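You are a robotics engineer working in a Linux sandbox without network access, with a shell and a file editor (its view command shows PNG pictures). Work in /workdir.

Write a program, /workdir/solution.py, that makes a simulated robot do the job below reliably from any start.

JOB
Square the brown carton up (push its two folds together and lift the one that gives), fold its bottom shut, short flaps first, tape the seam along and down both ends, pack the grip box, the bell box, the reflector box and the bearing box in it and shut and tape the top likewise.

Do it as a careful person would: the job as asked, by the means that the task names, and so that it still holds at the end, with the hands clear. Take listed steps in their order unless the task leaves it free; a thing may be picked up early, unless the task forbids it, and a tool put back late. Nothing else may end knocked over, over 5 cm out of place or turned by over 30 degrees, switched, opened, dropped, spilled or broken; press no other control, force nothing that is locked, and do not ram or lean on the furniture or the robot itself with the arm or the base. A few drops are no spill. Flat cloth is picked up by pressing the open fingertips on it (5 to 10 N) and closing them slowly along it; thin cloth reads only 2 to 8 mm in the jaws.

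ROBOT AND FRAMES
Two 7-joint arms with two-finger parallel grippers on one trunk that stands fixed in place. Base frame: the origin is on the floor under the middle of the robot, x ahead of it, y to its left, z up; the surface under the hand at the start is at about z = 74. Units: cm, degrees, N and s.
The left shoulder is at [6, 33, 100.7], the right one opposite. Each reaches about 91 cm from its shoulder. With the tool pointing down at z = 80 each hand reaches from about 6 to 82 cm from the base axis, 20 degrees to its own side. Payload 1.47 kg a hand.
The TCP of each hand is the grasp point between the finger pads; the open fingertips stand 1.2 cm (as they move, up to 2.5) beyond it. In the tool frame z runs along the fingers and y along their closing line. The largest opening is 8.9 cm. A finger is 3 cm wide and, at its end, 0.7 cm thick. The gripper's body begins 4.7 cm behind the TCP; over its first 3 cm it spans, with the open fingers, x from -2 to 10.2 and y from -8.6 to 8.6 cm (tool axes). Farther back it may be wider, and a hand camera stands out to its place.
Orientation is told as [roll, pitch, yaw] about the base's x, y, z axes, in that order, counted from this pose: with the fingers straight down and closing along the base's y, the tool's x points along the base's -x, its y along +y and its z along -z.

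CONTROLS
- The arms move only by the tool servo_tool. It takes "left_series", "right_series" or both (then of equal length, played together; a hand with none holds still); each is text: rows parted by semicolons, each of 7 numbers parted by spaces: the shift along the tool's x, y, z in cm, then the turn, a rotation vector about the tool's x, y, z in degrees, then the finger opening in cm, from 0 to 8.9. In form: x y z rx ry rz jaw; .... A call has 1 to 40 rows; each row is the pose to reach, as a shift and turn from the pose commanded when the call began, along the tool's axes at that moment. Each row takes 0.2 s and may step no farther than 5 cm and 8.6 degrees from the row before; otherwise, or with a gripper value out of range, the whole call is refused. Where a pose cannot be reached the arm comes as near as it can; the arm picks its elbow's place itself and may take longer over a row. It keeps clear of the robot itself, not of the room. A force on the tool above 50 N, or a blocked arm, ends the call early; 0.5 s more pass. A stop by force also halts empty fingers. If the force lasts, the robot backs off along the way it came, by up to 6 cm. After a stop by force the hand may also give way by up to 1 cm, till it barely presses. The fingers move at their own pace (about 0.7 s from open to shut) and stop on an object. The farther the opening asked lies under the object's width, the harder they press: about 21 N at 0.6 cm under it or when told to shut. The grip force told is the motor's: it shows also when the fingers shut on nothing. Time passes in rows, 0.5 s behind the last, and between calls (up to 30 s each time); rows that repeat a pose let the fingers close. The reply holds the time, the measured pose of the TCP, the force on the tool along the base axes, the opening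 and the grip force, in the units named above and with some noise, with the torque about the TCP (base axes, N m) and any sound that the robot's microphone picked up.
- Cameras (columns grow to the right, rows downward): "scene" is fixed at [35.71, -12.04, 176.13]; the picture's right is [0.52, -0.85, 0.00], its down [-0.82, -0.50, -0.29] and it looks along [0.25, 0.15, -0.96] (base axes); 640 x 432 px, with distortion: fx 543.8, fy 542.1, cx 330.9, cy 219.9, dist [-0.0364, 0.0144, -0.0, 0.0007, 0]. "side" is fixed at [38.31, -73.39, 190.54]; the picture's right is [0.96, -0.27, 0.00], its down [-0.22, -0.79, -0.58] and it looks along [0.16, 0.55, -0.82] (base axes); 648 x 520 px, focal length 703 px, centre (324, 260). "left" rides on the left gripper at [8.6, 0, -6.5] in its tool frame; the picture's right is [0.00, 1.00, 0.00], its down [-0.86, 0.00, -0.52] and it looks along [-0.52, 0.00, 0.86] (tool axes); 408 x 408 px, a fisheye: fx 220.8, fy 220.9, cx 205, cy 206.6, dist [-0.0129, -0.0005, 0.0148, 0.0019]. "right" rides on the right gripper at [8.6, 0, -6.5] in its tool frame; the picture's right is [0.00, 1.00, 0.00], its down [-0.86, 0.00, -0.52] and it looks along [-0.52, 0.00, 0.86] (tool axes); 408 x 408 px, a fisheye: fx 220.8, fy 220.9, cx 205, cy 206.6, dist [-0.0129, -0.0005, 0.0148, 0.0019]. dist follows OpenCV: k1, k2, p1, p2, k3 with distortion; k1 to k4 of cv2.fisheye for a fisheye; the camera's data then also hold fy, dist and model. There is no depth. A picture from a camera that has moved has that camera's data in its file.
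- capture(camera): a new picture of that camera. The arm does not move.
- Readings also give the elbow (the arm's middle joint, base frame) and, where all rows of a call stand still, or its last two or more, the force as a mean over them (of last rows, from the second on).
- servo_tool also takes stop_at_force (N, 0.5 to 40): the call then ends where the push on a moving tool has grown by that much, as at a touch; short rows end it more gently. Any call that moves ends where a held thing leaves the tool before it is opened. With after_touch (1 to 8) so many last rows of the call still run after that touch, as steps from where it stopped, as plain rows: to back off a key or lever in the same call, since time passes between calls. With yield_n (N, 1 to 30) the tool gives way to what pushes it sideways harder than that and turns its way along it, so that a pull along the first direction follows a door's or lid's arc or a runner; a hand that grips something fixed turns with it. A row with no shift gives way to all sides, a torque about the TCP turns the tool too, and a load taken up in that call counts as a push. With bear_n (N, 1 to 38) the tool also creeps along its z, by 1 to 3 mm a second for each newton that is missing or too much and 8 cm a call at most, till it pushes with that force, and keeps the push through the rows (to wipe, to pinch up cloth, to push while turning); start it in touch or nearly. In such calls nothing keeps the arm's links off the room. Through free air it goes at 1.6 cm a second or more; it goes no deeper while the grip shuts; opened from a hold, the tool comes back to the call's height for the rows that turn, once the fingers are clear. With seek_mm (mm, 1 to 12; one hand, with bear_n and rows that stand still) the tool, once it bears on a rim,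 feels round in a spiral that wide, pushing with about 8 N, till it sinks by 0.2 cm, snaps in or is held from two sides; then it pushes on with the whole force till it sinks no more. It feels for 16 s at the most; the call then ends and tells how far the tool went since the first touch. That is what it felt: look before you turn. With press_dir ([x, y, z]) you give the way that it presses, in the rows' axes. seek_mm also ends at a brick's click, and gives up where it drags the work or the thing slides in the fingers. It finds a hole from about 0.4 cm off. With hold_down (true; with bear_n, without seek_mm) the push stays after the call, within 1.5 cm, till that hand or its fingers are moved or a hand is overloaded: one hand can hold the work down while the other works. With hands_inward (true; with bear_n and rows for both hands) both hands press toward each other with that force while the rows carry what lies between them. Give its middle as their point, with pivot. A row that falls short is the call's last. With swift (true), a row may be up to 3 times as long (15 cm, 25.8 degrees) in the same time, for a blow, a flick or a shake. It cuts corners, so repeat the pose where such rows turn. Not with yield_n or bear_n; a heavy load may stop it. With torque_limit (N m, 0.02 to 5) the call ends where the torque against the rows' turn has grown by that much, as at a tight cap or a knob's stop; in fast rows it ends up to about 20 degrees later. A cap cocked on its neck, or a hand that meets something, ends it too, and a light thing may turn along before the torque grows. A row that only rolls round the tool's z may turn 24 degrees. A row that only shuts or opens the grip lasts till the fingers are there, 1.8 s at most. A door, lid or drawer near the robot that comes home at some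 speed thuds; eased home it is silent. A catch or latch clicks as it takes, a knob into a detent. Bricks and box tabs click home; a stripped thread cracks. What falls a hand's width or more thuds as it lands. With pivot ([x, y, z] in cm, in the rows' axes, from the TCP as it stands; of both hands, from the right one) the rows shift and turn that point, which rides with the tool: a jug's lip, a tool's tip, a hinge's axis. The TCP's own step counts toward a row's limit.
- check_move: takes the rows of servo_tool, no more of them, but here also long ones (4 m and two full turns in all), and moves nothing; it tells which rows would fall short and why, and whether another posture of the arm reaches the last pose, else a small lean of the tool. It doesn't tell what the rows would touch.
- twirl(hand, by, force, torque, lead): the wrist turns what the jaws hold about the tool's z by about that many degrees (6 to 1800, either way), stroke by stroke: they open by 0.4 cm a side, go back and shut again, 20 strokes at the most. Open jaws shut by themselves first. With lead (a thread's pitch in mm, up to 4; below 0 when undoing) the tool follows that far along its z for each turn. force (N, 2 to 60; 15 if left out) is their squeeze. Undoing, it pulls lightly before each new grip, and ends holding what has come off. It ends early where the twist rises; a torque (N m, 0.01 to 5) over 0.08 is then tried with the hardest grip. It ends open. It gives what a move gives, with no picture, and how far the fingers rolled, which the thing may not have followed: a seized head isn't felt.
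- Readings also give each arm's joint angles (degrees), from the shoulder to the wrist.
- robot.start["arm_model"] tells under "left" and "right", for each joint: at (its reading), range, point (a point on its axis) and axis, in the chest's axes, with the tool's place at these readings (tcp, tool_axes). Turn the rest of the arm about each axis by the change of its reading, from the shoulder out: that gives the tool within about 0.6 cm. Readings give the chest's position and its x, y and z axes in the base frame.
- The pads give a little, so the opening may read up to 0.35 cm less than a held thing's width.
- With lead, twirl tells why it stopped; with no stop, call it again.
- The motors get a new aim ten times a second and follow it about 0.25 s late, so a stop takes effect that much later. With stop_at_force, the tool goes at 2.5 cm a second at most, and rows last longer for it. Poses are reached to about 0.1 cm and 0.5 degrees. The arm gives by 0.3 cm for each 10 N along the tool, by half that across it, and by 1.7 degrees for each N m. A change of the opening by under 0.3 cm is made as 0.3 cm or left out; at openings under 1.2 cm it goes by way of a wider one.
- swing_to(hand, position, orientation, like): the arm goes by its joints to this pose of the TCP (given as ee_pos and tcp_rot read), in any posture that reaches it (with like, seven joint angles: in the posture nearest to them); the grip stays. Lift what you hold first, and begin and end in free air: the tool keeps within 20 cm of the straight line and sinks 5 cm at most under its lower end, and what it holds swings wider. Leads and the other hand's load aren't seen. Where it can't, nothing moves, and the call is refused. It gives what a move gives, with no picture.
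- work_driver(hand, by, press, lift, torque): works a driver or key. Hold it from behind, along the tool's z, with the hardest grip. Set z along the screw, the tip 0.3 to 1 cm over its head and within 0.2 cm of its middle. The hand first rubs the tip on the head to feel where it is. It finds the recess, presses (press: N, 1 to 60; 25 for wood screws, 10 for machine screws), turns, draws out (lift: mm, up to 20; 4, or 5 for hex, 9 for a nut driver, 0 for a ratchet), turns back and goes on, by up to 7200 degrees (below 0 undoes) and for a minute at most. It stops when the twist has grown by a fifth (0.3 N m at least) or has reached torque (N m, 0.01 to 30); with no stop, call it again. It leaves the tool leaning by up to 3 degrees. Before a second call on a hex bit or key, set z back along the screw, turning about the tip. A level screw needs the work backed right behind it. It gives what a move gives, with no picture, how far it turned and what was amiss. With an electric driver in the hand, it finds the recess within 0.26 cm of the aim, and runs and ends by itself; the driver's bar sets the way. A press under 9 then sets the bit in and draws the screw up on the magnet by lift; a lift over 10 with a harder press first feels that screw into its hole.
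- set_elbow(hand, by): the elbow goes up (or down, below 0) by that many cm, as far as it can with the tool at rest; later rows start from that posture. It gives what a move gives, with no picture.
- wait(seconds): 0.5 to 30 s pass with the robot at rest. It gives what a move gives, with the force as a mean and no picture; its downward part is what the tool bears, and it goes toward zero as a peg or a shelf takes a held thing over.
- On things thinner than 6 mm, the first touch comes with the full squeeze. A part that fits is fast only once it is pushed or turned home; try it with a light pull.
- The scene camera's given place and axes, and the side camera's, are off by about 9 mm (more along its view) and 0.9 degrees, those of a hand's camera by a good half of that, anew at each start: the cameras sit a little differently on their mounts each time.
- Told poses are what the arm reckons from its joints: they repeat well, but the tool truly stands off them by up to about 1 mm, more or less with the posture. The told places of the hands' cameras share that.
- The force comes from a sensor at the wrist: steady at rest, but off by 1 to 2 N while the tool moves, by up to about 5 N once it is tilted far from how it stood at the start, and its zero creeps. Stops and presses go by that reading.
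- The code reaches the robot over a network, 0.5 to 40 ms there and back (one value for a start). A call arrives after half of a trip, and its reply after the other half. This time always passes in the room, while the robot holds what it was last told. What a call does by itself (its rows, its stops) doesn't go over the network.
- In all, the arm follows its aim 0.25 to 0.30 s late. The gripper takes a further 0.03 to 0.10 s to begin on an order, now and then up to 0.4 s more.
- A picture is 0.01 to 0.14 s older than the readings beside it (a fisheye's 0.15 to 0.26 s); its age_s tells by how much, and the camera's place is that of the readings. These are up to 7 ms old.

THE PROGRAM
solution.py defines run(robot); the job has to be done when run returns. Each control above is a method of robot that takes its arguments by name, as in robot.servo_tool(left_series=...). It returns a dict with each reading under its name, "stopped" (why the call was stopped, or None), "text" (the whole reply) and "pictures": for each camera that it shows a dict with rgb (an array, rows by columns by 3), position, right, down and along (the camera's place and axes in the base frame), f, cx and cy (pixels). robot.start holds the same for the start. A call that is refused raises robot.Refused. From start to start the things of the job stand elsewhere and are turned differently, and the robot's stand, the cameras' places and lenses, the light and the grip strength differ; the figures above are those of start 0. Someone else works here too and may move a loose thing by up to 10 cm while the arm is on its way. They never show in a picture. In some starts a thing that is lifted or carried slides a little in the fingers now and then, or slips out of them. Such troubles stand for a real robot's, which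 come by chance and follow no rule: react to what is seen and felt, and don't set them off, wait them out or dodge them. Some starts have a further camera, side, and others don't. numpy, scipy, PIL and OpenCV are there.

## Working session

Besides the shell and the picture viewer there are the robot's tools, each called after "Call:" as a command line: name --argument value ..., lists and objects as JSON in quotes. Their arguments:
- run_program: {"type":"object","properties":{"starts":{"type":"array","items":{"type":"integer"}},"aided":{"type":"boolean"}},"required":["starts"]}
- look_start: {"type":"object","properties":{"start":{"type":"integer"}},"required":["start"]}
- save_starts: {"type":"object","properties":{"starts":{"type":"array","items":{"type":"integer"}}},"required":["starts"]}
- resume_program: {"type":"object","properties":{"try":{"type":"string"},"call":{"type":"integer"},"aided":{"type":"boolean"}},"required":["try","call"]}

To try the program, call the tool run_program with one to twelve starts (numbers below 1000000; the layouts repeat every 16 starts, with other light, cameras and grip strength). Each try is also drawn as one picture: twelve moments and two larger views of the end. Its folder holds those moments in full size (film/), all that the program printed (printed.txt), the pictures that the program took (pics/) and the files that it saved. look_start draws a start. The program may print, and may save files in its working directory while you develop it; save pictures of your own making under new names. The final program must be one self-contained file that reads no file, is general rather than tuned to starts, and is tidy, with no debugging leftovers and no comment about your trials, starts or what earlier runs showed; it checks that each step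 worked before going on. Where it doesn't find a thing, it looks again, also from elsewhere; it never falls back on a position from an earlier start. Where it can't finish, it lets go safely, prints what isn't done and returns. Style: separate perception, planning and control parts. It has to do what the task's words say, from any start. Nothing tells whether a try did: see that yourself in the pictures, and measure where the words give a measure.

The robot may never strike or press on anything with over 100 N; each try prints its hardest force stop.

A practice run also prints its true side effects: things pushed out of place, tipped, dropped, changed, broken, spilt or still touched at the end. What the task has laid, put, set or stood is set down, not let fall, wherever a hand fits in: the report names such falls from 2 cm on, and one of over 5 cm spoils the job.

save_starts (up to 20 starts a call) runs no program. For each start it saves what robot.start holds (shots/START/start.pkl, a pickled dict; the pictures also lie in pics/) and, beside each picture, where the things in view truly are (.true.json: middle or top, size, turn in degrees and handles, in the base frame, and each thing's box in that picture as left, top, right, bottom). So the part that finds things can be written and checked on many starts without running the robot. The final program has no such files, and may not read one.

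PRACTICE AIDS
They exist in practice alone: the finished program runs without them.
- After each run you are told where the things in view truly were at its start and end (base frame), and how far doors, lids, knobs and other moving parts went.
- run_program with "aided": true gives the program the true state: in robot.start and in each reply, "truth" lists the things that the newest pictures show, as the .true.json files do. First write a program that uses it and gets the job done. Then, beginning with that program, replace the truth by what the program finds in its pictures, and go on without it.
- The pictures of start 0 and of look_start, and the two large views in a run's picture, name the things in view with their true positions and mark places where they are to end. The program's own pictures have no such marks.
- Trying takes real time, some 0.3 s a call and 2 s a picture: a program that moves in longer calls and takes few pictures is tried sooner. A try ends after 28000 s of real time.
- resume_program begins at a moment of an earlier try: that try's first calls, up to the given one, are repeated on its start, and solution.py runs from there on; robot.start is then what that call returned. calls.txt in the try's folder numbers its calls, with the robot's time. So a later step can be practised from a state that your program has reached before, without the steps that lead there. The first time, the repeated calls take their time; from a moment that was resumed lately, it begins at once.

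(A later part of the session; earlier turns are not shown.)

```bash
cd /workdir/dev/src; cat c_see.py d_kin.py f_rig.py s1.py; cat ../mk2.sh
```

```text
# ======================================================================================
# Perception: pictures and the fit of a shape's outline to them
# ======================================================================================

class Picture:
    """One picture of a hand's fisheye camera, its colours scaled so that the table is a neutral 1.

    mount is that camera's error of place and axes, shared by all its pictures.
    """

    def __init__(self, data, mount):
        self.mount = mount
        self.told_place = vec(*data['position'])
        self.told_axes = np.column_stack([data['right'], data['down'], data['along']])
        self.focal = vec(data['f'], data.get('fy', data['f']))
        self.centre = vec(data['cx'], data['cy'])
        self.warp = np.r_[np.asarray(data.get('dist', (0, 0, 0, 0)))[3::-1], 1]
        rgb = cv2.GaussianBlur(np.asarray(data['rgb'], np.float32), (0, 0), 0.7)
        self.size = vec(*rgb.shape[1::-1])
        rows, columns = np.mgrid[0:rgb.shape[0]:4, 0:rgb.shape[1]:4]
        pixels = rgb[rows, columns][self.clear(np.stack([columns, rows], -1))]
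        grey = vec(1, 1, 1)
        for spread in (0.3, 0.15):
            share = pixels / grey
            dull = (np.ptp(share, axis=1) < spread * share.max(1)) & (pixels.max(1) > 40) & (pixels.max(1) < 200)
            if dull.sum() > 50:
                grey = np.median(pixels[dull], 0)
        self.rgb = rgb / grey.astype(np.float32)
        self.hsv = cv2.cvtColor(self.rgb, cv2.COLOR_RGB2HSV)

    def frame(self):
        return self.told_place + self.told_axes @ self.mount[:3], turned(self.told_axes, self.mount[3:])

    def project(self, points):
        place, axes = self.frame()
        local = (points - place) @ axes
        side = np.linalg.norm(local[..., :2], axis=-1, keepdims=True) + 1e-9
        angle = np.minimum(np.arctan2(side, local[..., 2:]), 1.5)
        return self.centre + self.focal * local[..., :2] / side * angle * np.polyval(self.warp, angle ** 2)

    def clear(self, pixels):
        """Which pixels lie in the picture and are not hidden by the hand itself."""
        across, down = np.moveaxis((pixels - self.centre) / self.focal, -1, 0)
        inside = np.all((pixels > 2) & (pixels < self.size - 3), -1) & (np.hypot(across, down) < 1.0)
        return inside & ((down < 0.08) | ((np.abs(across) < 0.22) & (down < 0.5)))

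    def mask(self, tint):
        hue, saturation, value = np.moveaxis(self.hsv, -1, 0)
        return ((np.abs(wrap(hue - tint.hue)) < tint.spread) & (saturation > tint.saturation[0])
                & (saturation <= tint.saturation[1]) & (value > 0.25)).astype(np.float32)

    def strength(self, tint):
        """How much of the tint's hue each pixel holds; greys give 0."""
        return self.rgb @ np.float32([cos(tint.hue - 120 * k) for k in range(3)])


def sample(image, pixels):
    """The image's values at these pixels, interpolated."""
    flat = np.float32(pixels).reshape(-1, 1, 2)
    parts = [cv2.remap(image, flat[i:i + 30000], None, cv2.INTER_LINEAR) for i in range(0, len(flat), 30000)]
    return np.concatenate(parts or [np.zeros(0)]).reshape(pixels.shape[:-1] + image.shape[2:])


def edge_marks(blocks, spacing):
    """Points along the blocks' edges, each as its block, its place in that block and the edge's direction."""
    marks = []
    for i, (_, _, half) in enumerate(blocks):
        for axis in np.flatnonzero(half > 0.5):
            count = math.ceil(2 * half[axis] / spacing)
            for signs in ((1, 1), (1, -1), (-1, 1), (-1, -1)):
                marks += [(i, half * np.insert(vec(*signs), axis, k), np.eye(3)[axis])
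                          for k in (np.arange(count) + 0.5) / count * 2 - 1]
    return [np.array(part) for part in zip(*marks)]


def block_points(blocks, index, local):
    centres, axes, _ = map(np.array, zip(*blocks))
    return centres[index] + np.einsum('nij,nj->ni', axes[index], local)


def blocked(blocks, eye, points):
    """Which lines of sight through these points meet a block."""
    centres, axes, halves = map(np.array, zip(*blocks))
    start = np.einsum('mji,mj->mi', axes, eye - centres)
    way = np.einsum('mji,nj->nmi', axes, points - eye) + 1e-12
    ends = (-halves - start) / way, (halves - start) / way
    return (np.minimum(*ends).max(2) < np.maximum(*ends).min(2)).any(1)


def outline(picture, blocks, marks):
    """The marks on the blocks' outline in a picture: their numbers, pixels and outward normals."""
    index, local, direction = marks
    points = block_points(blocks, index, local)
    along = block_points(blocks, index, local + direction) - points
    eye = picture.frame()[0]
    out = np.cross(along, points - eye)
    out /= np.linalg.norm(out, axis=1, keepdims=True) + 1e-9
    out[blocked(blocks, eye, points + 0.03 * out)] *= -1
    pixels = picture.project(points)
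    keep = np.flatnonzero(picture.clear(pixels))
    for offset, solid in ((0.03, False), (0.4, False), (0.9, False), (-0.5, True)):
        keep = keep[blocked(blocks, eye, points[keep] + offset * out[keep]) == solid]
    tangents = picture.project(points[keep] + 0.1 * along[keep]) - pixels[keep]
    normals = tangents[:, ::-1] * [1, -1] / (np.linalg.norm(tangents, axis=1, keepdims=True) + 1e-9)
    outward = picture.project(points[keep] + 0.1 * out[keep]) - pixels[keep]
    return keep, pixels[keep], normals * np.sign((normals * outward).sum(1, keepdims=True))


def colour_edges(picture, tint, pixels, normals, reach):
    """Where, along each normal, the tint gives way to something else; nan where it doesn't."""
    offsets = np.arange(-reach - 3, reach + 3.1, 0.5)
    line = pixels[:, None] + offsets[:, None] * normals[:, None]
    strength, tinted = sample(picture.strength(tint), line), sample(picture.mask(tint), line)
    drop = np.maximum(strength[:, 4:-8] - strength[:, 8:-4], 0)
    real = (np.maximum(tinted[:, :-12], tinted[:, 3:-9]) > 0.5) & (strength[:, 12:] < 0.5 * strength[:, 1:-11])
    offsets = offsets[6:-6]
    score = drop * real * picture.clear(line[:, 12:]) * np.exp(-(offsets / reach) ** 2)
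    weight = drop ** 2 * (np.abs(offsets - offsets[score.argmax(1)][:, None]) < 2.1)
    return np.where(score.max(1) > 0.025, weight @ offsets / (weight.sum(1) + 1e-12), np.nan)


Fit = namedtuple('Fit', 'values share count')


def fit_outline(pictures, shape, tint, start, doubt, mounts=(), spacing=1.0):
    """Fits shape(*values) to the tint's edges in the pictures; doubt says how sure each start value is.

    The cameras' mounts that are named are corrected along with it. The result tells which share of the
    outline lies on an edge, and how many marks that is.
    """
    size = len(start)
    prior = np.r_[start, 0.0, np.zeros(6 * len(mounts))]
    doubt = np.r_[doubt, 0.4, np.tile([0.6] * 3 + [0.6] * 3, len(mounts))]
    values = np.concatenate([prior[:size + 1], *mounts])
    marks = edge_marks(shape(*start), spacing)

    def misses(values, seen):
        for i, mount in enumerate(mounts):
            mount[:] = values[size + 1 + 6 * i:][:6]
        points = block_points(shape(*values[:size]), *marks[:2])
        return np.concatenate([((picture.project(points[keep]) - edges) * normals).sum(1) + values[size]
                               for picture, keep, edges, normals in seen])

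    for reach in (14, 10, 7, 5, 4, 3, 3):
        blocks, seen, total = shape(*values[:size]), [], 0
        for picture in pictures:
            keep, pixels, normals = outline(picture, blocks, marks)
            offsets = colour_edges(picture, tint, pixels, normals, reach)
            found = np.isfinite(offsets)
            seen.append((picture, keep[found], (pixels + offsets[:, None] * normals)[found], normals[found]))
            total += len(keep)
        slope = np.column_stack([misses(values + 0.01 * step, seen) for step in np.eye(len(values))])
        miss = misses(values, seen)
        slope = (slope - miss[:, None]) / 0.01
        change = np.zeros(len(values))
        for _ in range(4):
            weight = 0.5 / (1 + ((miss + slope @ change) / (reach / 4)) ** 2)
            change = np.linalg.solve(slope.T * weight @ slope + np.diag(doubt ** -2),
                                     (prior - values) / doubt ** 2 - slope.T * weight @ miss)
        values = values + change
        miss = misses(values, seen)
    count = int((np.abs(miss) < 1.3).sum())
    return Fit(values[:size], count / max(total, 1), count)


def likely_places(pictures, blocks, tint, around, reach, yaws):
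    """The best few x, y, yaw near around for blocks given at the origin, by where the tint is seen."""
    cell = 0.5 if reach < 15 else 1.0
    index, local, _ = edge_marks(blocks, 3.0)
    points = block_points(blocks, index, local * 0.85)
    points = points[np.random.default_rng(0).permutation(len(points))[:150]]
    low, high = points.min(0) - 3, points.max(0) + 3
    rim = [vec(x, y, high[2] - 3) for x in np.linspace(low[0], high[0], 5) for y in np.linspace(low[1], high[1], 5)
           if x in (low[0], high[0]) or y in (low[1], high[1])]
    weights = np.r_[np.full(len(points), 1 / len(points)), np.full(len(rim), -0.5 / len(rim))]
    points = np.vstack([points, rim])
    span, margin = round(reach / cell), math.ceil(np.hypot(*points.T[:2]).max() / cell) + 1
    line = np.arange(-span - margin, span + margin + 1) * cell
    ground = np.stack(np.meshgrid(around[0] + line, around[1] + line, [0.0], indexing='ij'), -1)[:, :, 0]
    masks, layers = [picture.mask(tint) for picture in pictures], {}
    for z in set(points[:, 2].round()):
        votes = []
        for picture, mask in zip(pictures, masks):
            pixels = picture.project(ground + z * Z)
            votes.append(np.where(picture.clear(pixels), sample(mask, pixels), 2))
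        layers[z] = np.where(np.min(votes, 0) > 1, 0.2, np.min(votes, 0))
    scores = np.zeros((len(yaws), 2 * span + 1, 2 * span + 1))
    for score, yaw in zip(scores, yaws):
        for (x, y, z), weight in zip(points @ rot(Z, yaw).T, weights):
            i, j = margin + round(x / cell), margin + round(y / cell)
            score += weight * layers[round(z)][i:i + 2 * span + 1, j:j + 2 * span + 1]
    places, apart = [], round(3 / cell)
    while len(places) < 4 and scores.max() > 0.25:
        k, i, j = np.unravel_index(scores.argmax(), scores.shape)
        places.append((around[0] + (i - span) * cell, around[1] + (j - span) * cell, yaws[k]))
        scores[:, max(i - apart, 0):i + apart + 1, max(j - apart, 0):j + apart + 1] = 0
    return places


def find_shape(pictures, shape, tint, around, reach, yaws, extra=(), doubt=(), spacing=1.0):
    """Searches for shape(x, y, yaw, *extra) near around; gives the best fit, or None."""
    best = None
    for place in likely_places(pictures, shape(0, 0, 0, *extra), tint, around, reach, yaws):
        fit = fit_outline(pictures, shape, tint, [*place, *extra], [3, 3, 15, *doubt], spacing=spacing)
        if fit.count > 15 and (best is None or fit.share > best.share):
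            best = fit
        if best and best.share > 0.8:
            break
    return best


# ======================================================================================
# Planning: arm postures
# ======================================================================================

WRIST_BACK = 24.7
CAMERA_IN_TOOL = vec(8.6, 0, -6.5)
PARKED_WRIST = {'left': vec(36, 36, 130), 'right': vec(36, -42, 130)}


class ArmModel:
    """Kinematics of one arm, used to pick a posture that lasts through a whole path."""

    REST = np.radians([0, 25, 0, 105, 0, 70, 0])

    def __init__(self, model, chest, chest_axes):
        frame = np.array(chest_axes, float).T
        self.zero = np.radians(model['at'])
        self.low, self.high = np.radians(model['range']).T
        self.points = np.array(model['point']) @ frame.T + chest
        self.axes = np.array([unit(frame @ a) for a in model['axis']])
        self.tcp = frame @ model['tcp'] + chest
        u, _, v = np.linalg.svd(frame @ np.array(model['tool_axes']).T)
        self.tool = u @ v
        self.skew = np.array([np.cross(np.eye(3), a) for a in self.axes])

    def stretch(self, pose):
        """How far the wrist is from the shoulder in this pose."""
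        return np.linalg.norm(pose.p - WRIST_BACK * pose.R[:, 2] - self.points[0])

    def forward(self, q):
        """Tool place, tool axes, joint points and joint axes for each row of joint angles."""
        turn = np.tile(np.eye(3), (len(q), 1, 1))
        shift = np.zeros((len(q), 3))
        points, axes = [], []
        for i in range(7):
            points.append(turn @ self.points[i] + shift)
            axes.append(turn @ self.axes[i])
            d = (q[:, i] - self.zero[i])[:, None, None]
            turn = turn @ (np.eye(3) + np.sin(d) * self.skew[i] + (1 - np.cos(d)) * (self.skew[i] @ self.skew[i]))
            shift = points[-1] - turn @ self.points[i]
        return turn @ self.tcp + shift, turn @ self.tool, np.stack(points, 1), np.stack(axes, 1)

    def solve(self, q, pose, rounds, settle):
        """Moves each row of joint angles toward the pose; gives the rows and what they miss by."""
        for step in range(rounds + 1):
            tcp, tool, points, axes = self.forward(q)
            turn = Rotation.from_matrix(pose.R @ tool.transpose(0, 2, 1)).as_rotvec()
            miss = np.hstack([(pose.p - tcp) / 30, turn])
            if step == rounds:
                return q, 30 * np.linalg.norm(miss, axis=1)
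            jac = np.concatenate([np.cross(axes, tcp[:, None] - points) / 30, axes], 2).transpose(0, 2, 1)
            inverse = jac.transpose(0, 2, 1) @ np.linalg.inv(jac @ jac.transpose(0, 2, 1) + 1e-3 * np.eye(6))
            wish = np.zeros_like(q)
            if step < rounds - 4:
                wish[:, :3] = settle * (self.REST[:3] - q[:, :3]) * [0.3, 0.3, 1]
            dq = wish + (inverse @ (miss - (jac @ wish[..., None])[..., 0])[..., None])[..., 0]
            dq *= np.minimum(1, 0.35 / (np.abs(dq).max(1, keepdims=True) + 1e-9))
            q = np.clip(q + dq, self.low, self.high)

    def posture(self, poses, now):
        """The joint angles for the first pose from which all poses are followed best."""
        seeds = np.array([self.REST + np.radians([0, 0, 0, 0, a, b, c])
                          for a in (-120, -60, 0, 60, 120) for b in (0, -100) for c in (-120, 0, 120)])
        first, worst = self.solve(seeds, poses[0], 40, 0.3)
        q, room = first, np.full(len(first), np.pi)
        for pose in poses:
            q, miss = self.solve(q, pose, 7, 0.1)
            worst = np.maximum(worst, miss)
            room = np.minimum(room, np.delete(np.minimum(q - self.low, self.high - q), 3, 1).min(1))
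        cost = 50 * np.maximum(worst - 0.1, 0) + 20 * np.maximum(0.45 - room, 0)
        cost += np.abs(first - self.REST) @ [0.6, 0.6, 0.8, 0, 0.3, 0.1, 0.05]
        cost += np.abs(first - np.radians(now)) @ [0, 0, 0, 0, 0.2, 0.1, 0.1]
        self.debug = (np.degrees(first[cost.argmin()]).round(), np.degrees(q[cost.argmin()]).round(), round(worst[cost.argmin()], 2), round(np.degrees(room[cost.argmin()])), cost.min())  #DEV
        return np.degrees(first[cost.argmin()])


def parked(hand, pose):
    """The pose with the same orientation in free air above the hand's own side."""
    return pose._replace(p=PARKED_WRIST[hand] + WRIST_BACK * pose.R[:, 2])


def view_pose(eye, target, up, jaw=8.8):
    """The pose that puts the hand's camera at eye, with the target clear of the fingers in its picture."""
    R = axes_from(target - eye, up) @ rot(Y, 13)
    return Pose(eye - R @ CAMERA_IN_TOOL, R, jaw)


# ======================================================================================
# Control: moving the arms
# ======================================================================================

class Arms:
    """Moves the two hands through poses given in the base frame and keeps their latest readings."""

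    def __init__(self, robot):
        self.robot = robot
        self.state = start = robot.start
        self.model = {hand: ArmModel(start['arm_model'][hand], vec(*start['chest position']), start['chest axes'])
                      for hand in HANDS}
        self.aim = {hand: self.pose(hand) for hand in HANDS}
        self.sounds = []

    def pose(self, hand):
        R = Rotation.from_euler('xyz', self.state[hand + '_tcp_rot'], degrees=True).as_matrix() @ TOOL_DOWN
        return Pose(vec(*self.state[hand + '_ee_pos']), R, min(8.8, max(0.0, self.width(hand))))

    def width(self, hand):
        return self.state[hand + '_gripper_width']

    def force(self, hand):
        return vec(*self.state[hand + '_wrist_force'])

    def torque(self, hand):
        return vec(*self.state[hand + '_wrist_torque'])

    def _take(self, reply):
        self.state = reply
        for line in reply['text'].splitlines():
            if line.startswith('heard:'):
                self.sounds += [word.strip() for word in line[len('heard:'):].split(',')]

    def _call(self, rows, options):
        """One servo_tool call; a hand without rows is told to keep its aim, and so its push."""
        count = max(map(len, rows.values()))
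        series = {}
        for hand, start in self.aim.items():
            numbers = [(*(start.R.T @ (row.p - start.p)), *turn_between(start.R, row.R), row.jaw)
                       for row in rows.get(hand, [start] * count)]
            series[hand + '_series'] = '; '.join(' '.join(f'{v:.4f}' for v in row) for row in numbers)
        self._take(self.robot.servo_tool(**series, **options))
        short = [line for line in self.state['text'].splitlines() if 'out of reach' in line]
        why = self.state['stopped'] or (short[0] if short else None)
        for hand, path in rows.items():
            self.aim[hand] = self.pose(hand)._replace(jaw=path[-1].jaw) if why else path[-1]
        return why

    def move(self, stride=3.0, twist=7.0, rest=0, touch=None, **poses):
        """Moves each named hand in straight lines through its poses, then rests for some rows.

        With touch, it stops where the push has grown by so many newtons and returns True.
        """
        poses = {hand: [path] if isinstance(path, Pose) else list(path) for hand, path in poses.items()}
        rows = between(self.aim, poses, stride, twist)
        rows = {hand: path + path[-1:] * rest for hand, path in rows.items()}
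        for first in range(0, len(next(iter(rows.values()))), 40):
            why = self._call({hand: path[first:first + 40] for hand, path in rows.items()},
                             {'stop_at_force': touch} if touch else {})
            if why and touch and 'as much as was asked' in why:
                return True
            if why:
                raise Failed(why)
        return False

    def grip(self, **jaws):
        self.move(rest=3, **{hand: self.aim[hand]._replace(jaw=jaw) for hand, jaw in jaws.items()})

    def wait(self, seconds):
        """Lets time pass; both hands keep their push."""
        for rows in np.diff(np.r_[0, steps(0, seconds / 0.2, 40)]):
            self.move(rest=max(1, int(rows) - 1), **self.aim)

    def park(self, *hands, rise=0.0):
        self.move(4.5, 8, **{hand: [shifted(self.aim[hand], rise * Z), parked(hand, self.aim[hand])]
                             for hand in hands})

    def prepare(self, hand, path):
        """Turns a parked hand to the path's first orientation, in a posture that lasts through the path."""
        first = parked(hand, path[0])
        poses = between({hand: first}, {hand: [first] + list(path)}, 8, 20)[hand]
        joints = self.model[hand].posture(poses, self.state[hand + '_joint angles'])
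        if self.model[hand].debug[-1] > 7: print('POSTURE', hand, self.model[hand].debug)  #DEV
        angles = Rotation.from_matrix(first.R @ TOOL_DOWN.T).as_euler('xyz', degrees=True)
        try:
            self._take(self.robot.swing_to(hand=hand, position=first.p.round(3).tolist(),
                                           orientation=angles.round(3).tolist(), like=joints.round(1).tolist()))
        except self.robot.Refused as refusal:
            print('SWING REFUSED', refusal)  #DEV
            self.move(4.5, 8, **{hand: first})
        else:
            reached = first if not self.state['stopped'] else self.pose(hand)
            self.aim[hand] = reached._replace(jaw=self.aim[hand].jaw)
        if abs(self.aim[hand].jaw - first.jaw) > 0.01:
            self.grip(**{hand: first.jaw})
import pickle
def run(robot):
    arms=Arms(robot); out=[]
    def shot(h,tag):
        r=robot.capture(camera=h); out.append((tag,h,r['pictures'][h],arms.pose(h.replace('scene','left').replace('side','left'))[:],r.get('truth')))
    arms.park('left','right')
    P={'left':view_pose(vec(56,10,120),vec(62,8,74),X),'right':view_pose(vec(56,-36,120),vec(62,-36,74),X)}
    for h in HANDS: arms.prepare(h,[P[h]])
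    shot('scene','s')
    arms.move(rest=1,**P)
    for h in HANDS: shot(h,'over')
    T={t['name']:t for o in [robot.start['truth']]+[o[4] for o in out] for t in o}
    i=T['brown carton inside']; u=heading(i['yaw']+180); v=np.cross(u,Z)
    c=vec(*i['top'])+4.3*v-7*u; c[2]=74
    for h in HANDS:
        o='left' if h=='right' else 'right'
        arms.park(o)
        toward=unit(level(c-arms.model[h].points[0])); back=np.clip(np.linalg.norm(level(c-arms.model[h].points[0]))-56,0,30)
        V=[view_pose(c-toward*(back+b)+s*np.cross(Z,toward)+Z*z,c,rot(Z,a)@toward) for a,b,s,z in ((-65,6,8,30),(0,0,0,26),(65,10,-8,38))]
        for v in V:
            arms.move(4.5,8,rest=1,**{h:v}); shot(h,'cal')
    for o in out:
        o[2]['rgb']=np.asarray(o[2]['rgb'])
    print(c)
    pickle.dump((out,{k:v for k,v in robot.start.items() if k!='pictures'}),open('survey.pkl','wb'))
#!/bin/bash
cd /workdir/dev/src; cat "$@" > /workdir/solution.py; python -m py_compile /workdir/solution.py && echo ok
```

```bash
cd /workdir/dev; cat ex.py; for f in e7 e8 e9 e10; do echo "#### $f"; cat $f.py; done
```

```text
ARM0={'arm_model': {'left': {'at': [37.05, -22.57, -15.33, 120.74, -5.85, 81.17, -156.25], 'range': [[-175.0, 175.0], [-116.0, 118.0], [-175.0, 175.0], [-3.0, 181.0], [-175.0, 175.0], [-95.0, 178.0], [-175.0, 175.0]], 'point': [[6.0, 33.0, 0.0], [6.0, 33.0, 0.0], [-2.98, 39.78, 27.06], [1.59, 38.07, 29.0], [33.97, 24.68, 31.35], [33.97, 24.68, 31.35], [40.92, 21.62, 21.65]], 'axis': [[0.0, 0.0, -1.0], [0.6025, 0.7981, 0.0], [0.3064, -0.2313, -0.9234], [0.3863, 0.9168, -0.1015], [-0.9044, 0.3981, 0.1537], [0.4028, 0.9153, -0.0007], [0.0005, 0.0005, 1.0]], 'slides': [False, False, False, False, False, False, False], 'tcp': [40.91, 21.61, 6.67], 'tool_axes': [[-1.0, 0.0001, 0.0005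], [0.0001, 1.0, -0.0005], [-0.0005, -0.0005, -1.0]]}, 'right': {'at': [82.71, -23.12, -49.83, 119.71, -17.97, 76.35, -140.35], 'range': [[-175.0, 175.0], [-116.0, 118.0], [-175.0, 175.0], [-3.0, 181.0], [-175.0, 175.0], [-95.0, 178.0], [-175.0, 175.0]], 'point': [[6.0, -33.0, 0.0], [6.0, -33.0, 0.0], [4.54, -44.41, 26.95], [8.92, -41.83, 28.28], [37.41, -21.33, 27.37], [37.41, -21.33, 27.37], [43.26, -16.48, 17.67]], 'axis': [[0.0, 0.0, 1.0], [-0.9919, 0.1268, 0.0], [-0.0498, -0.3895, 0.9197], [-0.5508, 0.7789, 0.3], [0.7484, 0.62, -0.2357], [-0.6379, 0.7701, 0.0001], [0.0001, 0.0002, -1.0]], 'slides': [False, False, False, False, False, False, False], 'tcp': [43.27, -16.48, 2.69], 'tool_axes': [[-1.0, 0.0002, -0.0001], [0.0002, 1.0, 0.0002], [0.0001, 0.0002, -1.0]]}}, 'chest position': [-0.0, 0.0, 100.69]}

def kin_of(g):
    if not hasattr(g,'K'):
        st=g.robot.start if 'arm_model' in g.robot.start else ARM0
        g.K={h:ArmModel(st['arm_model'][h],vec(*st['chest position']),np.eye(3)) for h in HANDS}
    return g.K
def goto(g,h,p,R,then=(),tag=''):
    k=kin_of(g)[h]
    poses=[(np.asarray(p,float),R)]
    if then: poses+=g.line(h,list(then),8,20,start=poses[0])
    q,c=k.posture(poses,g.last[h+'_joint angles'])
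    if c>6: print('POSTURE',h,round(c,1),k.debug)
    return g.swing(h,p,R,q,tag)
ROLLER=vec(19.3,3.6,0.3)
def gun_pose(c,theta,t=-X):
    th=math.radians(theta)
    R=tool_axes(np.cross(t,Z),x=-t*math.cos(th)-Z*math.sin(th))
    return np.asarray(c,float)-R@ROLLER,R
def roller(g):
    p,R=g.pose('right'); return p+R@ROLLER
def tip_rows(H,ex,frac=0.72,n=16):
    Ra=tool_axes(-Z,x=ex); _,Rb=gun_pose(H,35,-ex)
    foot=vec(ROLLER[0],ROLLER[1],3.2); P=H+Ra@foot
    w=Rot.from_matrix(Ra.T@Rb).as_rotvec(); rows=[]
    for s in np.linspace(0,frac,n+1)[1:]:
        R=Ra@Rot.from_rotvec(w*s).as_matrix()
        tilt=math.acos(-R[2,2])
        rows.append((P+Z*1.2*math.sin(tilt)-R@foot,R,0))
    return rows
DROOP=[5.8]
def gun_pose(c,theta,t=-X):
    th=math.radians(theta); Q=rot(Y,-DROOP[0])
    R=tool_axes(np.cross(t,Z),x=-t*math.cos(th)-Z*math.sin(th))@Q.T
    return np.asarray(c,float)-R@(Q@vec(19.3,3.6,0)+vec(0,0,0.3)),R
def roller(g):
    p,R=g.pose('right'); return np.round(p+R@(rot(Y,-DROOP[0])@vec(19.3,3.6,0)+vec(0,0,0.3)),2)
def tiplen(w): return -2.95+math.sqrt(5.5**2-(w/2-0.85)**2)
def cs(d): return math.cos(math.radians(d)),math.sin(math.radians(d))
def lean_pose(u,lean):
    """fingers down, leaning so that they point along u; camera on the far side"""
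    c,s=cs(lean); z=u*s-Z*c
    v=np.cross(u,Z); v=v if v[0]>0 else -v
    return tool_axes(z,x=v)
def ang(g):
    t=g.truth; c=t.get('brown carton inside')
    return f"LW={t['brown carton left wall']['now']:.0f} in={c and c['top']},{c and c['yaw']}"
def fr(g): return ' '.join(h[0]+str(r1(g.force(h))) for h in HANDS)
def stopper(A,u,phi,pre=0,up=0):
    lean=np.interp(phi,[0,30,95],[4,4,45])
    R=lean_pose(-u,lean); c,s=cs(lean)
    near=A+u*(0.35*cs(min(phi,90))[1]-pre)+Z*(0.12+1.3*s+up)
    return near+0.65*(u*c-Z*s)-2.48*R[:,2],R,0
LOC={'right wall':(-10,-7,0),'back wall':(-10,7,0),'left wall':(10,7,0)}
for nm,sv in (('bottom',-1),('top',1)):
    LOC[f'left {nm} flap']=(10.15,0,4.45*sv); LOC[f'right {nm} flap']=(-10.15,0,4.45*sv)
    LOC[f'front {nm} flap']=(0,-7.15,4.85*sv); LOC[f'back {nm} flap']=(0,7.15,4.85*sv)
def true_pose(g,look=('scene','side')):
    """centre, U (to left wall), W (to back wall), V (to top)"""
    g.look(*look); P=[];Q=[]
    for k,l in LOC.items():
        t=g.truth.get('brown carton '+k)
        if t and t['t']>=g.last['clock']-0.01: P.append(l); Q.append(t['pivot'])
    P=np.array(P,float);Q=np.array(Q,float)
    r,e=Rot.align_vectors(Q-Q.mean(0),P-P.mean(0)); M=r.as_matrix()
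    c=Q.mean(0)-M@P.mean(0)
    print('  pose',r1(c,2),'U',r1(M[:,0],2),'V',r1(M[:,2],2),'n',len(P),'e %.2f'%e)
    return c,M[:,0],M[:,1],M[:,2]
def palm(P,n,d,tilt,W,cam=1):
    """open fingertips on a wall at P (outward normal n); hand leans by tilt toward in-plane direction d"""
    c,s=cs(tilt); z=-(n*c+d*s); x=cam*(d*c-n*s)
    R=tool_axes(z,x=x)
    edge=1.5*np.sign(s)*cam if abs(tilt)>1e-6 else 0
    return P-tiplen(W)*R[:,2]-edge*R[:,0],R,W
PARK={'left':vec(36,36,130),'right':vec(36,-42,130)}
def park_pose(h,R): return PARK[h]+24.7*R[:,2],R
def park(g,*hs,rise=0):
    P={}
    for h in hs:
        p,R=g.cmd[h]; P[h]=g.line(h,[(p+rise*Z,),park_pose(h,R)],4,8)
    g.play(P)
def enter(g,h,path,jaw=None):
    """from park: turn to the path's first orientation in a posture that lasts"""
    p,R=park_pose(h,path[0][1])
    if jaw is not None and abs(jaw-g.jaw[h])>0.2: g.move(h,jaw=jaw)
    goto(g,h,p,R,then=path)
def chk(r):
    if r['stopped'] or 'out of reach' in r['text']: print('!!',r['stopped'] or [l for l in r['text'].split('\n') if 'reach' in l])
    return r
def tip_on(P,n,R,jaw=0):
    """closed (or open) fingertip centred over P, touching the plane with normal n"""
    hw=0.65 if jaw<0.5 else jaw/2+0.7
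    L=2.48 if jaw<0.5 else tiplen(jaw)
    return P+n*(1.5*abs(R[:,0]@n)+hw*abs(R[:,1]@n))-L*R[:,2],R,jaw
def tv(g,name,key='pivot'): return vec(*g.truth['brown carton '+name][key])
def fl(g): return ' '.join(f"{k}={g.truth['brown carton '+n]['now']:.0f}" for k,n in (('LB','left bottom flap'),('RB','right bottom flap'),('FB','front bottom flap'),('BB','back bottom flap'),('LW','left wall'),('FT','front top flap'),('BT','back top flap')) if 'brown carton '+n in g.truth)+' '+str(g.truth['brown carton inside']['top'])+str(g.truth['brown carton inside']['yaw'])
def gun_true(g):
    """gun origin, ex from truth"""
    t=g.truth['red tape gun']; return t
#### e7
def ang(g):
    t=g.truth; c=t.get('brown carton inside')
    return f"LW={t['brown carton left wall']['now']:.0f} in={c['top']},{c['yaw']}"
def fr(g): return ' '.join(h[0]+str(r1(g.force(h))) for h in HANDS)
def run(robot):
    g = Rig(robot); g.verbose=False
    A0=vec(58.5,-3,74); u=Y.copy()
    def left(A,phi,pre=0,up=0):
        lean=np.clip(phi-52,4,46) if phi>30 else 4
        lean=np.interp(phi,[0,30,95],[4,4,45])
        R=lean_pose(-u,lean); c,s=cs(lean)
        near=A+u*(0.35*cs(min(phi,90))[1]-pre)+Z*(0.12+1.3*s+up)
        return near+0.65*(u*c-Z*s)-2.48*R[:,2],R,0
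    def right(A,phi,pre=0,up=0):
        R=lean_pose(u,4); c,s=cs(phi)
        K=A-20*u+14*(-c*u+s*Z)+0.35*Z
        near=K+u*(pre-0.35*s)+Z*(up-np.interp(phi,[2,40],[0.65,1.3]))
        if phi>90: near=near-u*(-1.3*c/s)
        return near-0.65*u-2.48*R[:,2],R,0
    L=left(A0+1.2*u,2,up=14); Rr=right(A0-1.2*u,2,up=14)
    g.both([(None,None,0)],[(None,None,0)])
    goto(g,'left',L[0],L[1]); goto(g,'right',Rr[0],Rr[1])
    g.both([left(A0+1.2*u,2)],[right(A0-1.2*u,2)],step=1.5)
    g.both([left(A0,2)],[right(A0,2)],step=0.3); print(fr(g))
    g.look('scene','side')
    for pre in (0.3,0.6,0.9,1.2):
        g.both([left(A0,2,pre)],[right(A0,2,pre)],step=0.15); print('pre',pre,fr(g),ang(g))
        g.wait(1); print('   wait',fr(g)); 
        if abs(g.force('left')[1])>22: break
    prev=(2,pre)
    def shift(phi): return A0-u*11*(1-cs(min(phi,90))[0])
    def go(a,pre,n=6):
        nonlocal prev
        ks=[(prev[0]+(a-prev[0])*k,prev[1]+(pre-prev[1])*k) for k in np.linspace(0,1,n+1)[1:]]; prev=(a,pre)
        g.play({'left':[left(shift(p),p,q) for p,q in ks],'right':[right(shift(p),p,q) for p,q in ks]})
        print('arc',a,pre,fr(g),ang(g))
    go(5,pre); go(8,pre); go(15,0.5); go(25,0.2); go(45,0.1,8); go(70,0,10); go(100,0,10)
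    g.look('side')
    A=shift(100)
    for a in (80,60,45,30):
        g.via('right',[right(A,a)],step=1); print('back',a,fr(g),ang(g))
    g.move('right',g.cmd['right'][0]-2*u+8*Z); g.look('side'); g.flaps()
#### e8
def run(robot):
    g = Rig(robot); g.verbose=False
    g.look('side','scene')
    A=vec(58.5,-13.4,74); u=Y.copy(); W=5.0
    def cradle(phi,down=0.0,side=0.0):
        beta=np.interp(phi,[30,100,150],[25,25,8]); cb,sb=cs(beta); c,s=cs(phi)
        R=lean_pose(u,beta)
        K=A-20*u+14*(-c*u+s*Z)+0.7*Z-0.35*s*u
        a=W/cb if phi<90-beta else W*cb+W*sb/s*c
        if phi>110: a=max(a,3.0)
        P=K+(a+side)*u-down*Z
        return P-W/2*(u*cb+Z*sb)-tiplen(W)*R[:,2],R,W
    g.via('left',[stopper(A,u,30)],step=1)
    g.via('right',[cradle(30,-4,-2),cradle(30,0,-1)],step=1.5)
    prev=30
    def go(a,down,both=True):
        nonlocal prev
        ks=np.linspace(prev,a,max(3,int(abs(a-prev)/4)))[1:]; prev=a
        P={'right':g.line('right',[cradle(p,down) for p in ks])}
        if both: P['left']=g.line('left',[stopper(A,u,p) for p in ks])
        g.play(P); print('arc',a,fr(g),ang(g),g.last['right_gripper_width'])
    go(35,0); go(50,0); go(70,0.1); go(85,0.3); go(95,0.5)
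    p,R=g.cmd['left']; g.via('left',[(p-3*R[:,2]+u,),(p+vec(0,10,18),)],step=2); print(fr(g),ang(g))
    go(110,0.5,False); go(130,0.3,False); go(150,0.2,False); go(165,0,False)
    g.look('side'); g.wait(1); print(fr(g),ang(g))
    for a in (150,135,120,105,90): go(a,-0.2,False)
    g.move('right',g.cmd['right'][0]+vec(0,-5,6)); g.look('side'); g.flaps()
    g.wait(20); g.look('side'); g.flaps()
#### e9
def run(robot):
    g = Rig(robot); g.verbose=False
    c,U,Wd,V=true_pose(g)
    U=unit(U*[1,1,0]); V=np.cross(U,Z)
    W=5.0; T=35
    def pair(c,Q,gap,az=-45):
        out={}
        d=Q@(Z*cs(az)[0]+V*cs(az)[1])
        for h,sg in (('left',1),('right',-1)):
            n=Q@U*sg
            out[h]=palm(c+n*(10.35+gap),n,d,T,W,-1)
        return out
    def play(seq,step=2.5,**o): 
        r=g.play({h:g.line(h,[q[h] for q in seq],step) for h in HANDS},**o)
        if r['stopped'] or 'out of reach' in r['text']: print('!!',r['text'][:300])
    I=np.eye(3)
    seq=[]
    c1=vec(57,-20,86.3)
    for s in np.linspace(0,1,19)[1:]:
        a=90*s; Q=rot(U,a); ca,sa=cs(a)
        low=7.35*ca+11.85*sa
        p=c+(c1-c)*s; p[2]=74+low+1.2
        seq.append(pair(p,Q,-0.5))
    g.both([(None,None,W)],[(None,None,W)])
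    q=pair(c+10*Z,I,4)
    for h in HANDS: goto(g,h,*q[h][:2],then=[pair(c,I,0)[h]]+[s[h] for s in seq[2::3]])
    play([pair(c,I,2)]); g.look('scene','side')
    play([pair(c,I,0)],0.4); print(fr(g))
    play([pair(c,I,-0.5)],0.2); print(fr(g))
    play([pair(c+1.2*Z,I,-0.5)]+seq); print(fr(g),g.last['left_joint angles'],g.last['right_joint angles'])
    true_pose(g); g.flaps()
    play([pair(p-1.2*Z,Q,-0.5)],0.2); print(fr(g))
    play([pair(p-1.2*Z,Q,2)],0.5); print(fr(g))
    play([pair(p+10*Z,Q,10)])
    c,U,Wd,V=true_pose(g); g.flaps()
    # turn by the near long flap
    U=unit(U*[1,1,0]); n=np.cross(Z,U)
    def pinch(c,a,up,jaw):
        Q=rot(Z,a); R=tool_axes(-Z,x=Q@U)
        return vec(c[0],c[1],0)+Q@n*7.18+Z*(96.3+up),R,jaw
    c2=vec(57,-20,0); A=75
    path=[pinch(c+(c2-c)*s,A*s,0,0) for s in np.linspace(0,1,14)[1:]]
    goto(g,'right',*pinch(c,0,6,4)[:2],then=path[::3])
    g.via('right',[pinch(c,0,0,4)],step=1.5); g.move('right',jaw=0); print(g.state('right'))
    g.via('right',path); print(g.state('right'))
    g.move('right',jaw=4); g.via('right',[pinch(c2,A,6,4)])
    true_pose(g); g.flaps()
#### e10
def run(robot):
    g = Rig(robot); g.verbose=False
    park(g,'left','right',rise=8)
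    c,U,Wd,V=true_pose(g); g.flaps()
    U=unit(U*[1,1,0]); n=np.cross(Z,U)
    def pinch(c,a,up,jaw):
        Q=rot(Z,a); R=tool_axes(-Z,x=Q@U)
        return vec(c[0],c[1],0)+Q@n*7.18+Z*(96.3+up),R,jaw
    c2=vec(58,-20,0); A=72
    path=[pinch(c+(c2-c)*s,A*s,0,0) for s in np.linspace(0,1,14)[1:]]
    enter(g,'right',[pinch(c,0,7,4)]+path[::3],4)
    g.via('right',[pinch(c,0,7,4),pinch(c,0,0,4)],step=3); g.move('right',jaw=0); print(g.state('right'))
    g.via('right',path); print(g.state('right'))
    g.move('right',jaw=4); g.via('right',[pinch(c2,A,7,4)]); park(g,'right')
    c,U,Wd,V=true_pose(g); g.flaps()
    U=unit(U*[1,1,0]); top=vec(c[0],c[1],c[2]+4.45)
    def push(h,a,r=5.0,gap=0):
        out=U if h=='left' else -U
        ca,sa=cs(a); d=Z*ca-out*sa; nrm=out*ca+Z*sa
        P=top+out*10.0+d*r+nrm*(0.35+gap)
        lean=(30 if h=='left' else 12)
        R=tool_axes(-Z*cs(lean)[0]-out*cs(lean)[1],x=out)
        return P-2.48*R[:,2]+1.5*R[:,0],R,0
    for h in HANDS: enter(g,h,[push(h,0,12,3)]+[push(h,a) for a in (0,45,90,130)],0)
    g.both([push('left',0,12,3),push('left',0,5,1.5)],[push('right',0,12,3),push('right',0,5,1.5)],step=3); print(fr(g))
    prev=0
    def go(a):
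        nonlocal prev
        ks=np.linspace(prev,a,max(3,int(abs(a-prev)/5)))[1:]; prev=a
        chk(g.play({h:g.line(h,[push(h,k) for k in ks]) for h in HANDS})); print(a,fr(g)); g.flaps()
    g.look('side','scene')
    for a in (10,30,60,90,110,130): go(a)
    g.look('side','scene')
    for a in (110,90,70): go(a)
    g.both([(g.cmd['left'][0]+10*Z,)],[(g.cmd['right'][0]+10*Z,)]); park(g,'left','right')
    true_pose(g); g.flaps()
```

```bash
cd /workdir/dev; for f in e13 e16 tp e17 pv mont; do echo "#### $f"; cat $f.py; done; cat /tmp/t1.py
```

```text
#### e13
def shorts(g):
    g.look('scene','side')
    hinge={'left':tv(g,'left bottom flap'),'right':tv(g,'right bottom flap')}
    U=unit((hinge['left']-hinge['right'])*[1,1,0]); print(hinge,U)
    def push(h,a,r=4.8,gap=0):
        out=U if h=='left' else -U
        ca,sa=cs(a); d=Z*ca-out*sa; nrm=out*ca+Z*sa
        lean=(40 if h=='left' else -10)
        R=tool_axes(-Z*cs(lean)[0]-out*cs(lean)[1],x=-U)
        return tip_on(hinge[h]+d*r+nrm*(0.18+gap),nrm,R)
    for h in HANDS: enter(g,h,[push(h,0,10.5,1.5)]+[push(h,a) for a in (0,45,90,130)],0)
    chk(g.both([push('left',0,10.5,1.5),push('left',0,4.8,1.5)],[push('right',0,10.5,1.5),push('right',0,4.8,1.5)],step=3)); print(fr(g))
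    f0={h:g.force(h) for h in HANDS}
    prev=-10
    def go(a,w=0.5):
        nonlocal prev
        ks=np.linspace(prev,a,max(3,int(abs(a-prev)/5)))[1:]; prev=a
        chk(g.play({h:g.line(h,[push(h,k) for k in ks]+[push(h,a)]*2) for h in HANDS}))
        ca,sa=cs(a); o=[]
        for h in HANDS:
            out=U if h=='left' else -U; F=g.force(h)-f0[h]
            o.append(f"n{F@(out*ca+Z*sa):.1f} r{F@(Z*ca-out*sa):.1f}")
        print(a,*o,fl(g))
    g.look('side','scene')
    for a in (0,60,100,130,143): go(a)
    g.look('side','scene')
    g.wait(15)
    for a in (143,100,80,65): go(a)
    go(143); g.wait(30)
    for a in (143,100,80,65): go(a)
    g.both([(g.cmd['left'][0]+8*Z,)],[(g.cmd['right'][0]+8*Z,)]); park(g,'left','right')
    true_pose(g); g.flaps()
def run(robot):
    g = Rig(robot); g.verbose=False
    shorts(g)
    c,U,Wd,V=true_pose(g); U=unit(U*[1,1,0]); S=np.cross(U,Z)
    print(U,S)
    hinge={'left':tv(g,'back bottom flap'),'right':tv(g,'front bottom flap')}
    def push(h,a,r=4.8,gap=0):
        out=S if h=='left' else -S
        ca,sa=cs(a); d=Z*ca-out*sa; nrm=out*ca+Z*sa
        z=-unit(Z+out*0.9+U*(0.45 if h=='left' else 0))
        R=tool_axes(z,x=-U if h=='right' else -U)
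        return tip_on(hinge[h]+d*r+nrm*(0.18+gap),nrm,R)
    for h in HANDS: enter(g,h,[push(h,0,10.5,3)]+[push(h,a) for a in (0,45,90)],0)
    chk(g.both([push('left',0,10.5,3),push('left',0,4.8,1.5)],[push('right',0,10.5,3),push('right',0,4.8,1.5)],step=3)); print(fr(g))
    f0={h:g.force(h) for h in HANDS}
    prev=-10
    def go(a,w=0.5):
        nonlocal prev
        ks=np.linspace(prev,a,max(3,int(abs(a-prev)/5)))[1:]; prev=a
        chk(g.play({h:g.line(h,[push(h,k) for k in ks]+[push(h,a)]*2) for h in HANDS}))
        ca,sa=cs(a); o=[]
        for h in HANDS:
            out=S if h=='left' else -S; F=g.force(h)-f0[h]
            o.append(f"n{F@(out*ca+Z*sa):.1f} r{F@(Z*ca-out*sa):.1f}")
        print(a,*o,fl(g))
        return max(abs(g.force(h)-f0[h]).max() for h in HANDS)
    g.look('side','scene')
    for a in (0,10,20,30,45,60,75,90,94):
        if go(a)>12 and a<80: go(-15); return
    g.look('side','scene','left','right')
    g.wait(20)
    for a in (70,50,35): go(a)
    g.both([(g.cmd['left'][0]+8*Z,)],[(g.cmd['right'][0]+8*Z,)]); park(g,'left','right')
    true_pose(g); g.flaps()
#### e16
def run(robot):
    g = Rig(robot); g.verbose=False
    T=TP(g,vec(58.3,-20.58,85.9),unit(vec(-0.92,0.39,0))); gp,hold,rep=T.gp,T.hold,T.rep
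    ex=rot(Z,-2)@X; ey=np.cross(Z,ex); H=vec(60.3,-51.5,77.1)-9.15*ex-1.5*ey+GEX*ex
    Ga=tool_axes(-Z,x=ex); Ra=Ga@T.Q
    Gb=tool_axes(np.cross(-ex,Z),x=ex*cs(35)[0]-Z*cs(35)[1])
    foot=vec(T.RG[0],T.RG[1],3.1); P=H+Ga@foot
    w=Rot.from_matrix(Ga.T@Gb).as_rotvec(); rows=[]
    for s in np.linspace(0,0.75,17)[1:]:
        G=Ga@Rot.from_rotvec(w*s).as_matrix(); tilt=math.acos(-G[2,2])
        rows.append((P+Z*(1.2*math.sin(tilt)-0.2)-G@foot,G@T.Q,0))
    path=[(H-12*Ra[:,2],Ra),(H,Ra)]+rows[3::4]+[gp(-10,8,60),gp(-13.5,-4.5,88),gp(0,1.2,60)]
    enter(g,'right',path,5)
    g.via('right',[(H-12*Ra[:,2],Ra)],step=4)
    g.move('right',H,step=1.5); g.move('right',jaw=0); print(g.state('right'))
    g.look('right')
    chk(g.play({'right':rows})); print(g.state('right'))
    g.move('right',g.cmd['right'][0]+16*Z,step=1.5)
    chk(g.via('right',[gp(-10,8,50,-12),gp(-13.5,4,85)],step=2,turn=4))
    g.look('right','side','scene'); print(g.state('right'),g.last['right_joint angles'])
    p,R=g.pose('right'); t=g.truth['red tape gun']; G=R@T.Q.T
    print('centre in gun axes',G.T@(vec(*t['centre'])-p),'handle',G.T@(vec(*t['handles'][0])-p))
    enter(g,'left',[hold(3,8),hold(3,0)],5.5)
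    chk(g.via('left',[hold(3,12),hold(3,4.5)],step=3))
    chk(g.via('left',[hold(3,-1.6)],step=0.5))
    T.r([gp(-13.5,-5,85)]*3,step=1.5); T.zero()
    for a in (-11.2,-10.8,-10.5,-10.2,-9.9):
        T.r([gp(a,-5,85)]*3,step=0.5); rep('in %.1f'%a)
    for b in (-4.5,-4,-3.5,-3,-2.5,-2,-1.5,-1):
        T.r([gp(-9.9,b,85)]*2,step=0.5); rep('  up %.1f'%b)
    for a,b in ((-9.9,-0.4),(-9.9,0.2),(-9.9,0.6),(-9.7,0.85),(-9,0.9),(-3,0.9)):
        T.r([gp(a,b,85)]*2,step=0.5); rep('corner %.1f %.1f'%(a,b))
    T.l([hold(3,1),hold(12,6),park_pose('left',hold(0,0)[1])],step=2.5); rep('left off')
    for a,b,th in ((0,0.7,65),(4,0.4,50),(8.5,0.2,40)):
        T.r([gp(a,b,th)]*2,step=0.7,turn=3); rep('top %.1f %.1f %d'%(a,b,th))
    print(g.last['right_joint angles'])
    g.look('side','scene')
    for th in (40,30,20):
        p0,Rc=g.cmd['right']; p,R,_=gp(11.5,-3.5,th)
        d=Rc.T@(p-p0); w=Rot.from_matrix(Rc.T@R).as_rotvec(degrees=True)
        print(th,robot.check_move(right_series=' '.join(f'{v:.2f}' for v in (*d,*w,0)))['text'][:400])
#### tp
def heard(g): return [l for l in g.last['text'].split('\n') if l and not l.startswith(('left_','right_','chest','clock','stops so')) and 'joints allow' not in l]
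GAM=25; GEX=4.6
class TP:
    def __init__(s,g,c,U):
        s.g=g; s.U=U; s.S=np.cross(U,Z); s.top=c+Z*5.1; s.Q=rot(Y,GAM); s.RG=vec(23.1-GEX,3.3,0.2); s.RO=s.Q.T@s.RG; s.zero()
    def zero(s): s.F0=s.g.force('right'); s.T0=vec(*s.g.last['right_wrist_torque'])
    def gp(s,a,b,theta,side=0):
        R=tool_axes(s.S,x=-s.U*cs(theta)[0]-Z*cs(theta)[1])@s.Q; return s.top+a*s.U+b*Z+side*s.S-R@s.RO,R,0
    def hold(s,tpos,up):
        R=tool_axes(-Z*cs(50)[0]-s.U*cs(50)[1],x=-s.U)
        return tip_on(s.top+s.U*tpos+Z*up,Z,R,5.5)
    def rep(s,tag):
        g=s.g; p,R=g.pose('right'); q=p+R@s.RO-s.top; B=np.array([s.U,s.S,Z])
        print(tag,'rol',r1(B@q,2),'Fr',r1(B@(g.force('right')-s.F0)),'T',round((vec(*g.last['right_wrist_torque'])-s.T0)@s.S,2),'w',g.last['right_gripper_width'],'Fl',r1(g.force('left')[2]),*heard(g))
    def r(s,pts,**k):
        g=s.g; p,R=g.cmd['left']
        return chk(g.play({'right':g.line('right',pts,**k),'left':[(p,R,g.jaw['left'])]}))
    def l(s,pts,**k):
        g=s.g; p,R=g.cmd['right']
        return chk(g.play({'left':g.line('left',pts,**k),'right':[(p,R,g.jaw['right'])]}))
#### e17
def run(robot):
    g = Rig(robot); g.verbose=False
    T=TP(g,vec(58.3,-20.58,85.9),unit(vec(-0.92,0.39,0))); gp,hold,rep=T.gp,T.hold,T.rep
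    g.cmd['right']=gp(8.5,0.2,40)[:2]; g.jaw={'left':5.5,'right':0}
    T.F0=vec(-1.1,1.4,-4.0); T.T0=0*T.F0
    D=unit(T.S*cs(20)[0]+T.U*cs(20)[1])
    def hold2(up):
        R=tool_axes(-Z*cs(45)[0]-D*cs(45)[1],x=-D)
        return tip_on(T.top-2*T.U+T.S*1+Z*up,Z,R,5.5)
    T.l([park_pose('left',hold2(0)[1]),hold2(10),hold2(2)],step=3); rep('over')
    T.l([hold2(-1.0)]*3,step=0.5); rep('held')
    for a,b,th in ((9.5,0.3,35),(10.2,0.3,30),(10.5,0.1,27),(10.7,-0.3,25),(10.75,-0.8,22),(10.8,-1.5,20),(10.8,-2.5,20),(10.8,-3.5,20),(10.8,-4.5,20),(10.8,-5.2,20)):
        T.r([gp(a,b,th)]*2,step=0.4,turn=2); rep('last %.1f %.1f %d'%(a,b,th))
    print(g.last['right_joint angles'])
    g.look('side','scene','left')
    T.r([gp(13,-5.2,22),gp(14,4,40)],step=1,turn=3); rep('off')
    g.look('side','scene')
    T.r([gp(6,10,50,-25)],step=2,turn=3); rep('away')
    T.l([hold2(6)],step=2)
    for e,nm in ((T.top+T.U*24+Z*14+T.S*3,'near'),):
        p,R=g.cam_at('left',e,T.top+T.U*9-Z*2,Z)
        T.l([(p+8*Z,R),(p,R)],step=3); g.look('left')
    g.look('side','scene')
#### pv
import pickle,glob,time,sys
for f in ('a_geo','b_model','c_see'): exec(open(f'/workdir/dev/src/{f}.py').read())
np.set_printoptions(precision=2,suppress=True,linewidth=170)
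def overlay(P,blocks,tint,scale=2,crop=None):
    im=np.clip(P.rgb*120,0,255).astype(np.uint8)[...,::-1]; im=cv2.resize(im,None,fx=scale,fy=scale,interpolation=cv2.INTER_CUBIC)
    keep,px,n=outline(P,blocks,edge_marks(blocks,0.7)); off=colour_edges(P,tint,px,n,4)
    for p,o in zip(px,off): cv2.circle(im,tuple(np.round((p+0.5)*scale-0.5).astype(int).tolist()),1,(0,255,0) if abs(o)<1.3 else (255,0,255),-1)
    return im[:int(300*scale)]
#### mont
#!/usr/bin/env python3
"""mont.py RUN [cam] [first:last:step] [cols] [scale] -> /tmp/m.png"""
import sys,glob,cv2,numpy as np,os
run=sorted(glob.glob(f'/workdir/runs/{int(sys.argv[1]):03d}_*'))[0]
cam=sys.argv[2] if len(sys.argv)>2 else ''
if cam=='film': fs=sorted(glob.glob(run+'/film/*'))
else: fs=sorted(f for f in glob.glob(run+'/pics/*.png') if any(c in os.path.basename(f) for c in cam.split(',')) or cam=='all')
if len(sys.argv)>3:
    a=sys.argv[3]
    if ':' in a: fs=fs[slice(*[int(x) if x else None for x in a.split(':')])]
    else: fs=[fs[int(i)] for i in a.split(',')]
cols=int(sys.argv[4]) if len(sys.argv)>4 else 3
sc=float(sys.argv[5]) if len(sys.argv)>5 else 1
crop=[int(x) for x in sys.argv[6].split(',')] if len(sys.argv)>6 else None
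ims=[]
for f in fs:
    a=cv2.imread(f)
    if crop: a=a[crop[1]:crop[3],crop[0]:crop[2]]
    a=cv2.resize(a,None,fx=sc,fy=sc,interpolation=cv2.INTER_CUBIC if sc>1 else cv2.INTER_AREA)
    cv2.putText(a,os.path.basename(f)[:-4],(3,14),0,0.5,(0,255,255),1); ims.append(a)
H=max(i.shape[0] for i in ims); W=max(i.shape[1] for i in ims)
rows=(len(ims)+cols-1)//cols
out=np.zeros((rows*H,cols*W,3),np.uint8)
for k,a in enumerate(ims): out[k//cols*H:k//cols*H+a.shape[0],k%cols*W:k%cols*W+a.shape[1]]=a
cv2.imwrite('/tmp/m.png',out); print([os.path.basename(f) for f in fs],out.shape)
exec(open('/workdir/dev/pv.py').read())
for f in sorted(glob.glob('/workdir/runs/03[01]_*/survey.pkl')):
    out,st=pickle.load(open(f,'rb')); T={t['name']:t for o in [st['truth']]+[o[4] for o in out] for t in o}
    i=T['brown carton inside']; u=heading(i['yaw']+180); v=np.cross(u,Z); c=vec(*i['top'])+4.3*v-7*u
    M={h:np.zeros(6) for h in HANDS}; P=[Picture(o[2],M[o[1]]) for o in out[1:]]
    t=time.time()
    fit=find_shape(P[:2],lambda x,y,a:lying_carton(x,y,a,2),CARTON_TINT,(62,-15),35,np.arange(0,180,5))
    print(f[14:25],'true',c[:2],bearing(u),'coarse',fit,round(time.time()-t,1))
    fit=fit_outline(P,lambda x,y,a:lying_carton(x,y,a,2),CARTON_TINT,fit.values,[3,3,10],list(M.values()))
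    print('   err',fit.values-[*c[:2],bearing(u)],round(fit.share,2),M['left'],M['right'],round(time.time()-t,1))
    for b in BOXES:
        t0=T[b.name]; ft=find_shape(P[:1]+P[2:5],lambda x,y,a:box_blocks(b,x,y,a,74.4),b.tint,(62,10),35,np.arange(0,180,10),spacing=0.5)
        print('     ',b.name,ft and (np.r_[ft.values[:2]-t0['centre'][:2],wrap(ft.values[2]-t0['yaw'],90)],round(ft.share,2)),end='')
    t0=T['red tape gun']; ft=find_shape(P[1:2],gun_blocks,GUN_TINT,(60,-45),30,np.arange(-180,180,8),spacing=0.5)
    print('\n      gun',ft and (ft.values-[*t0['handles'][0][:2],t0['yaw']],round(ft.share,2)),round(time.time()-t,1))
```

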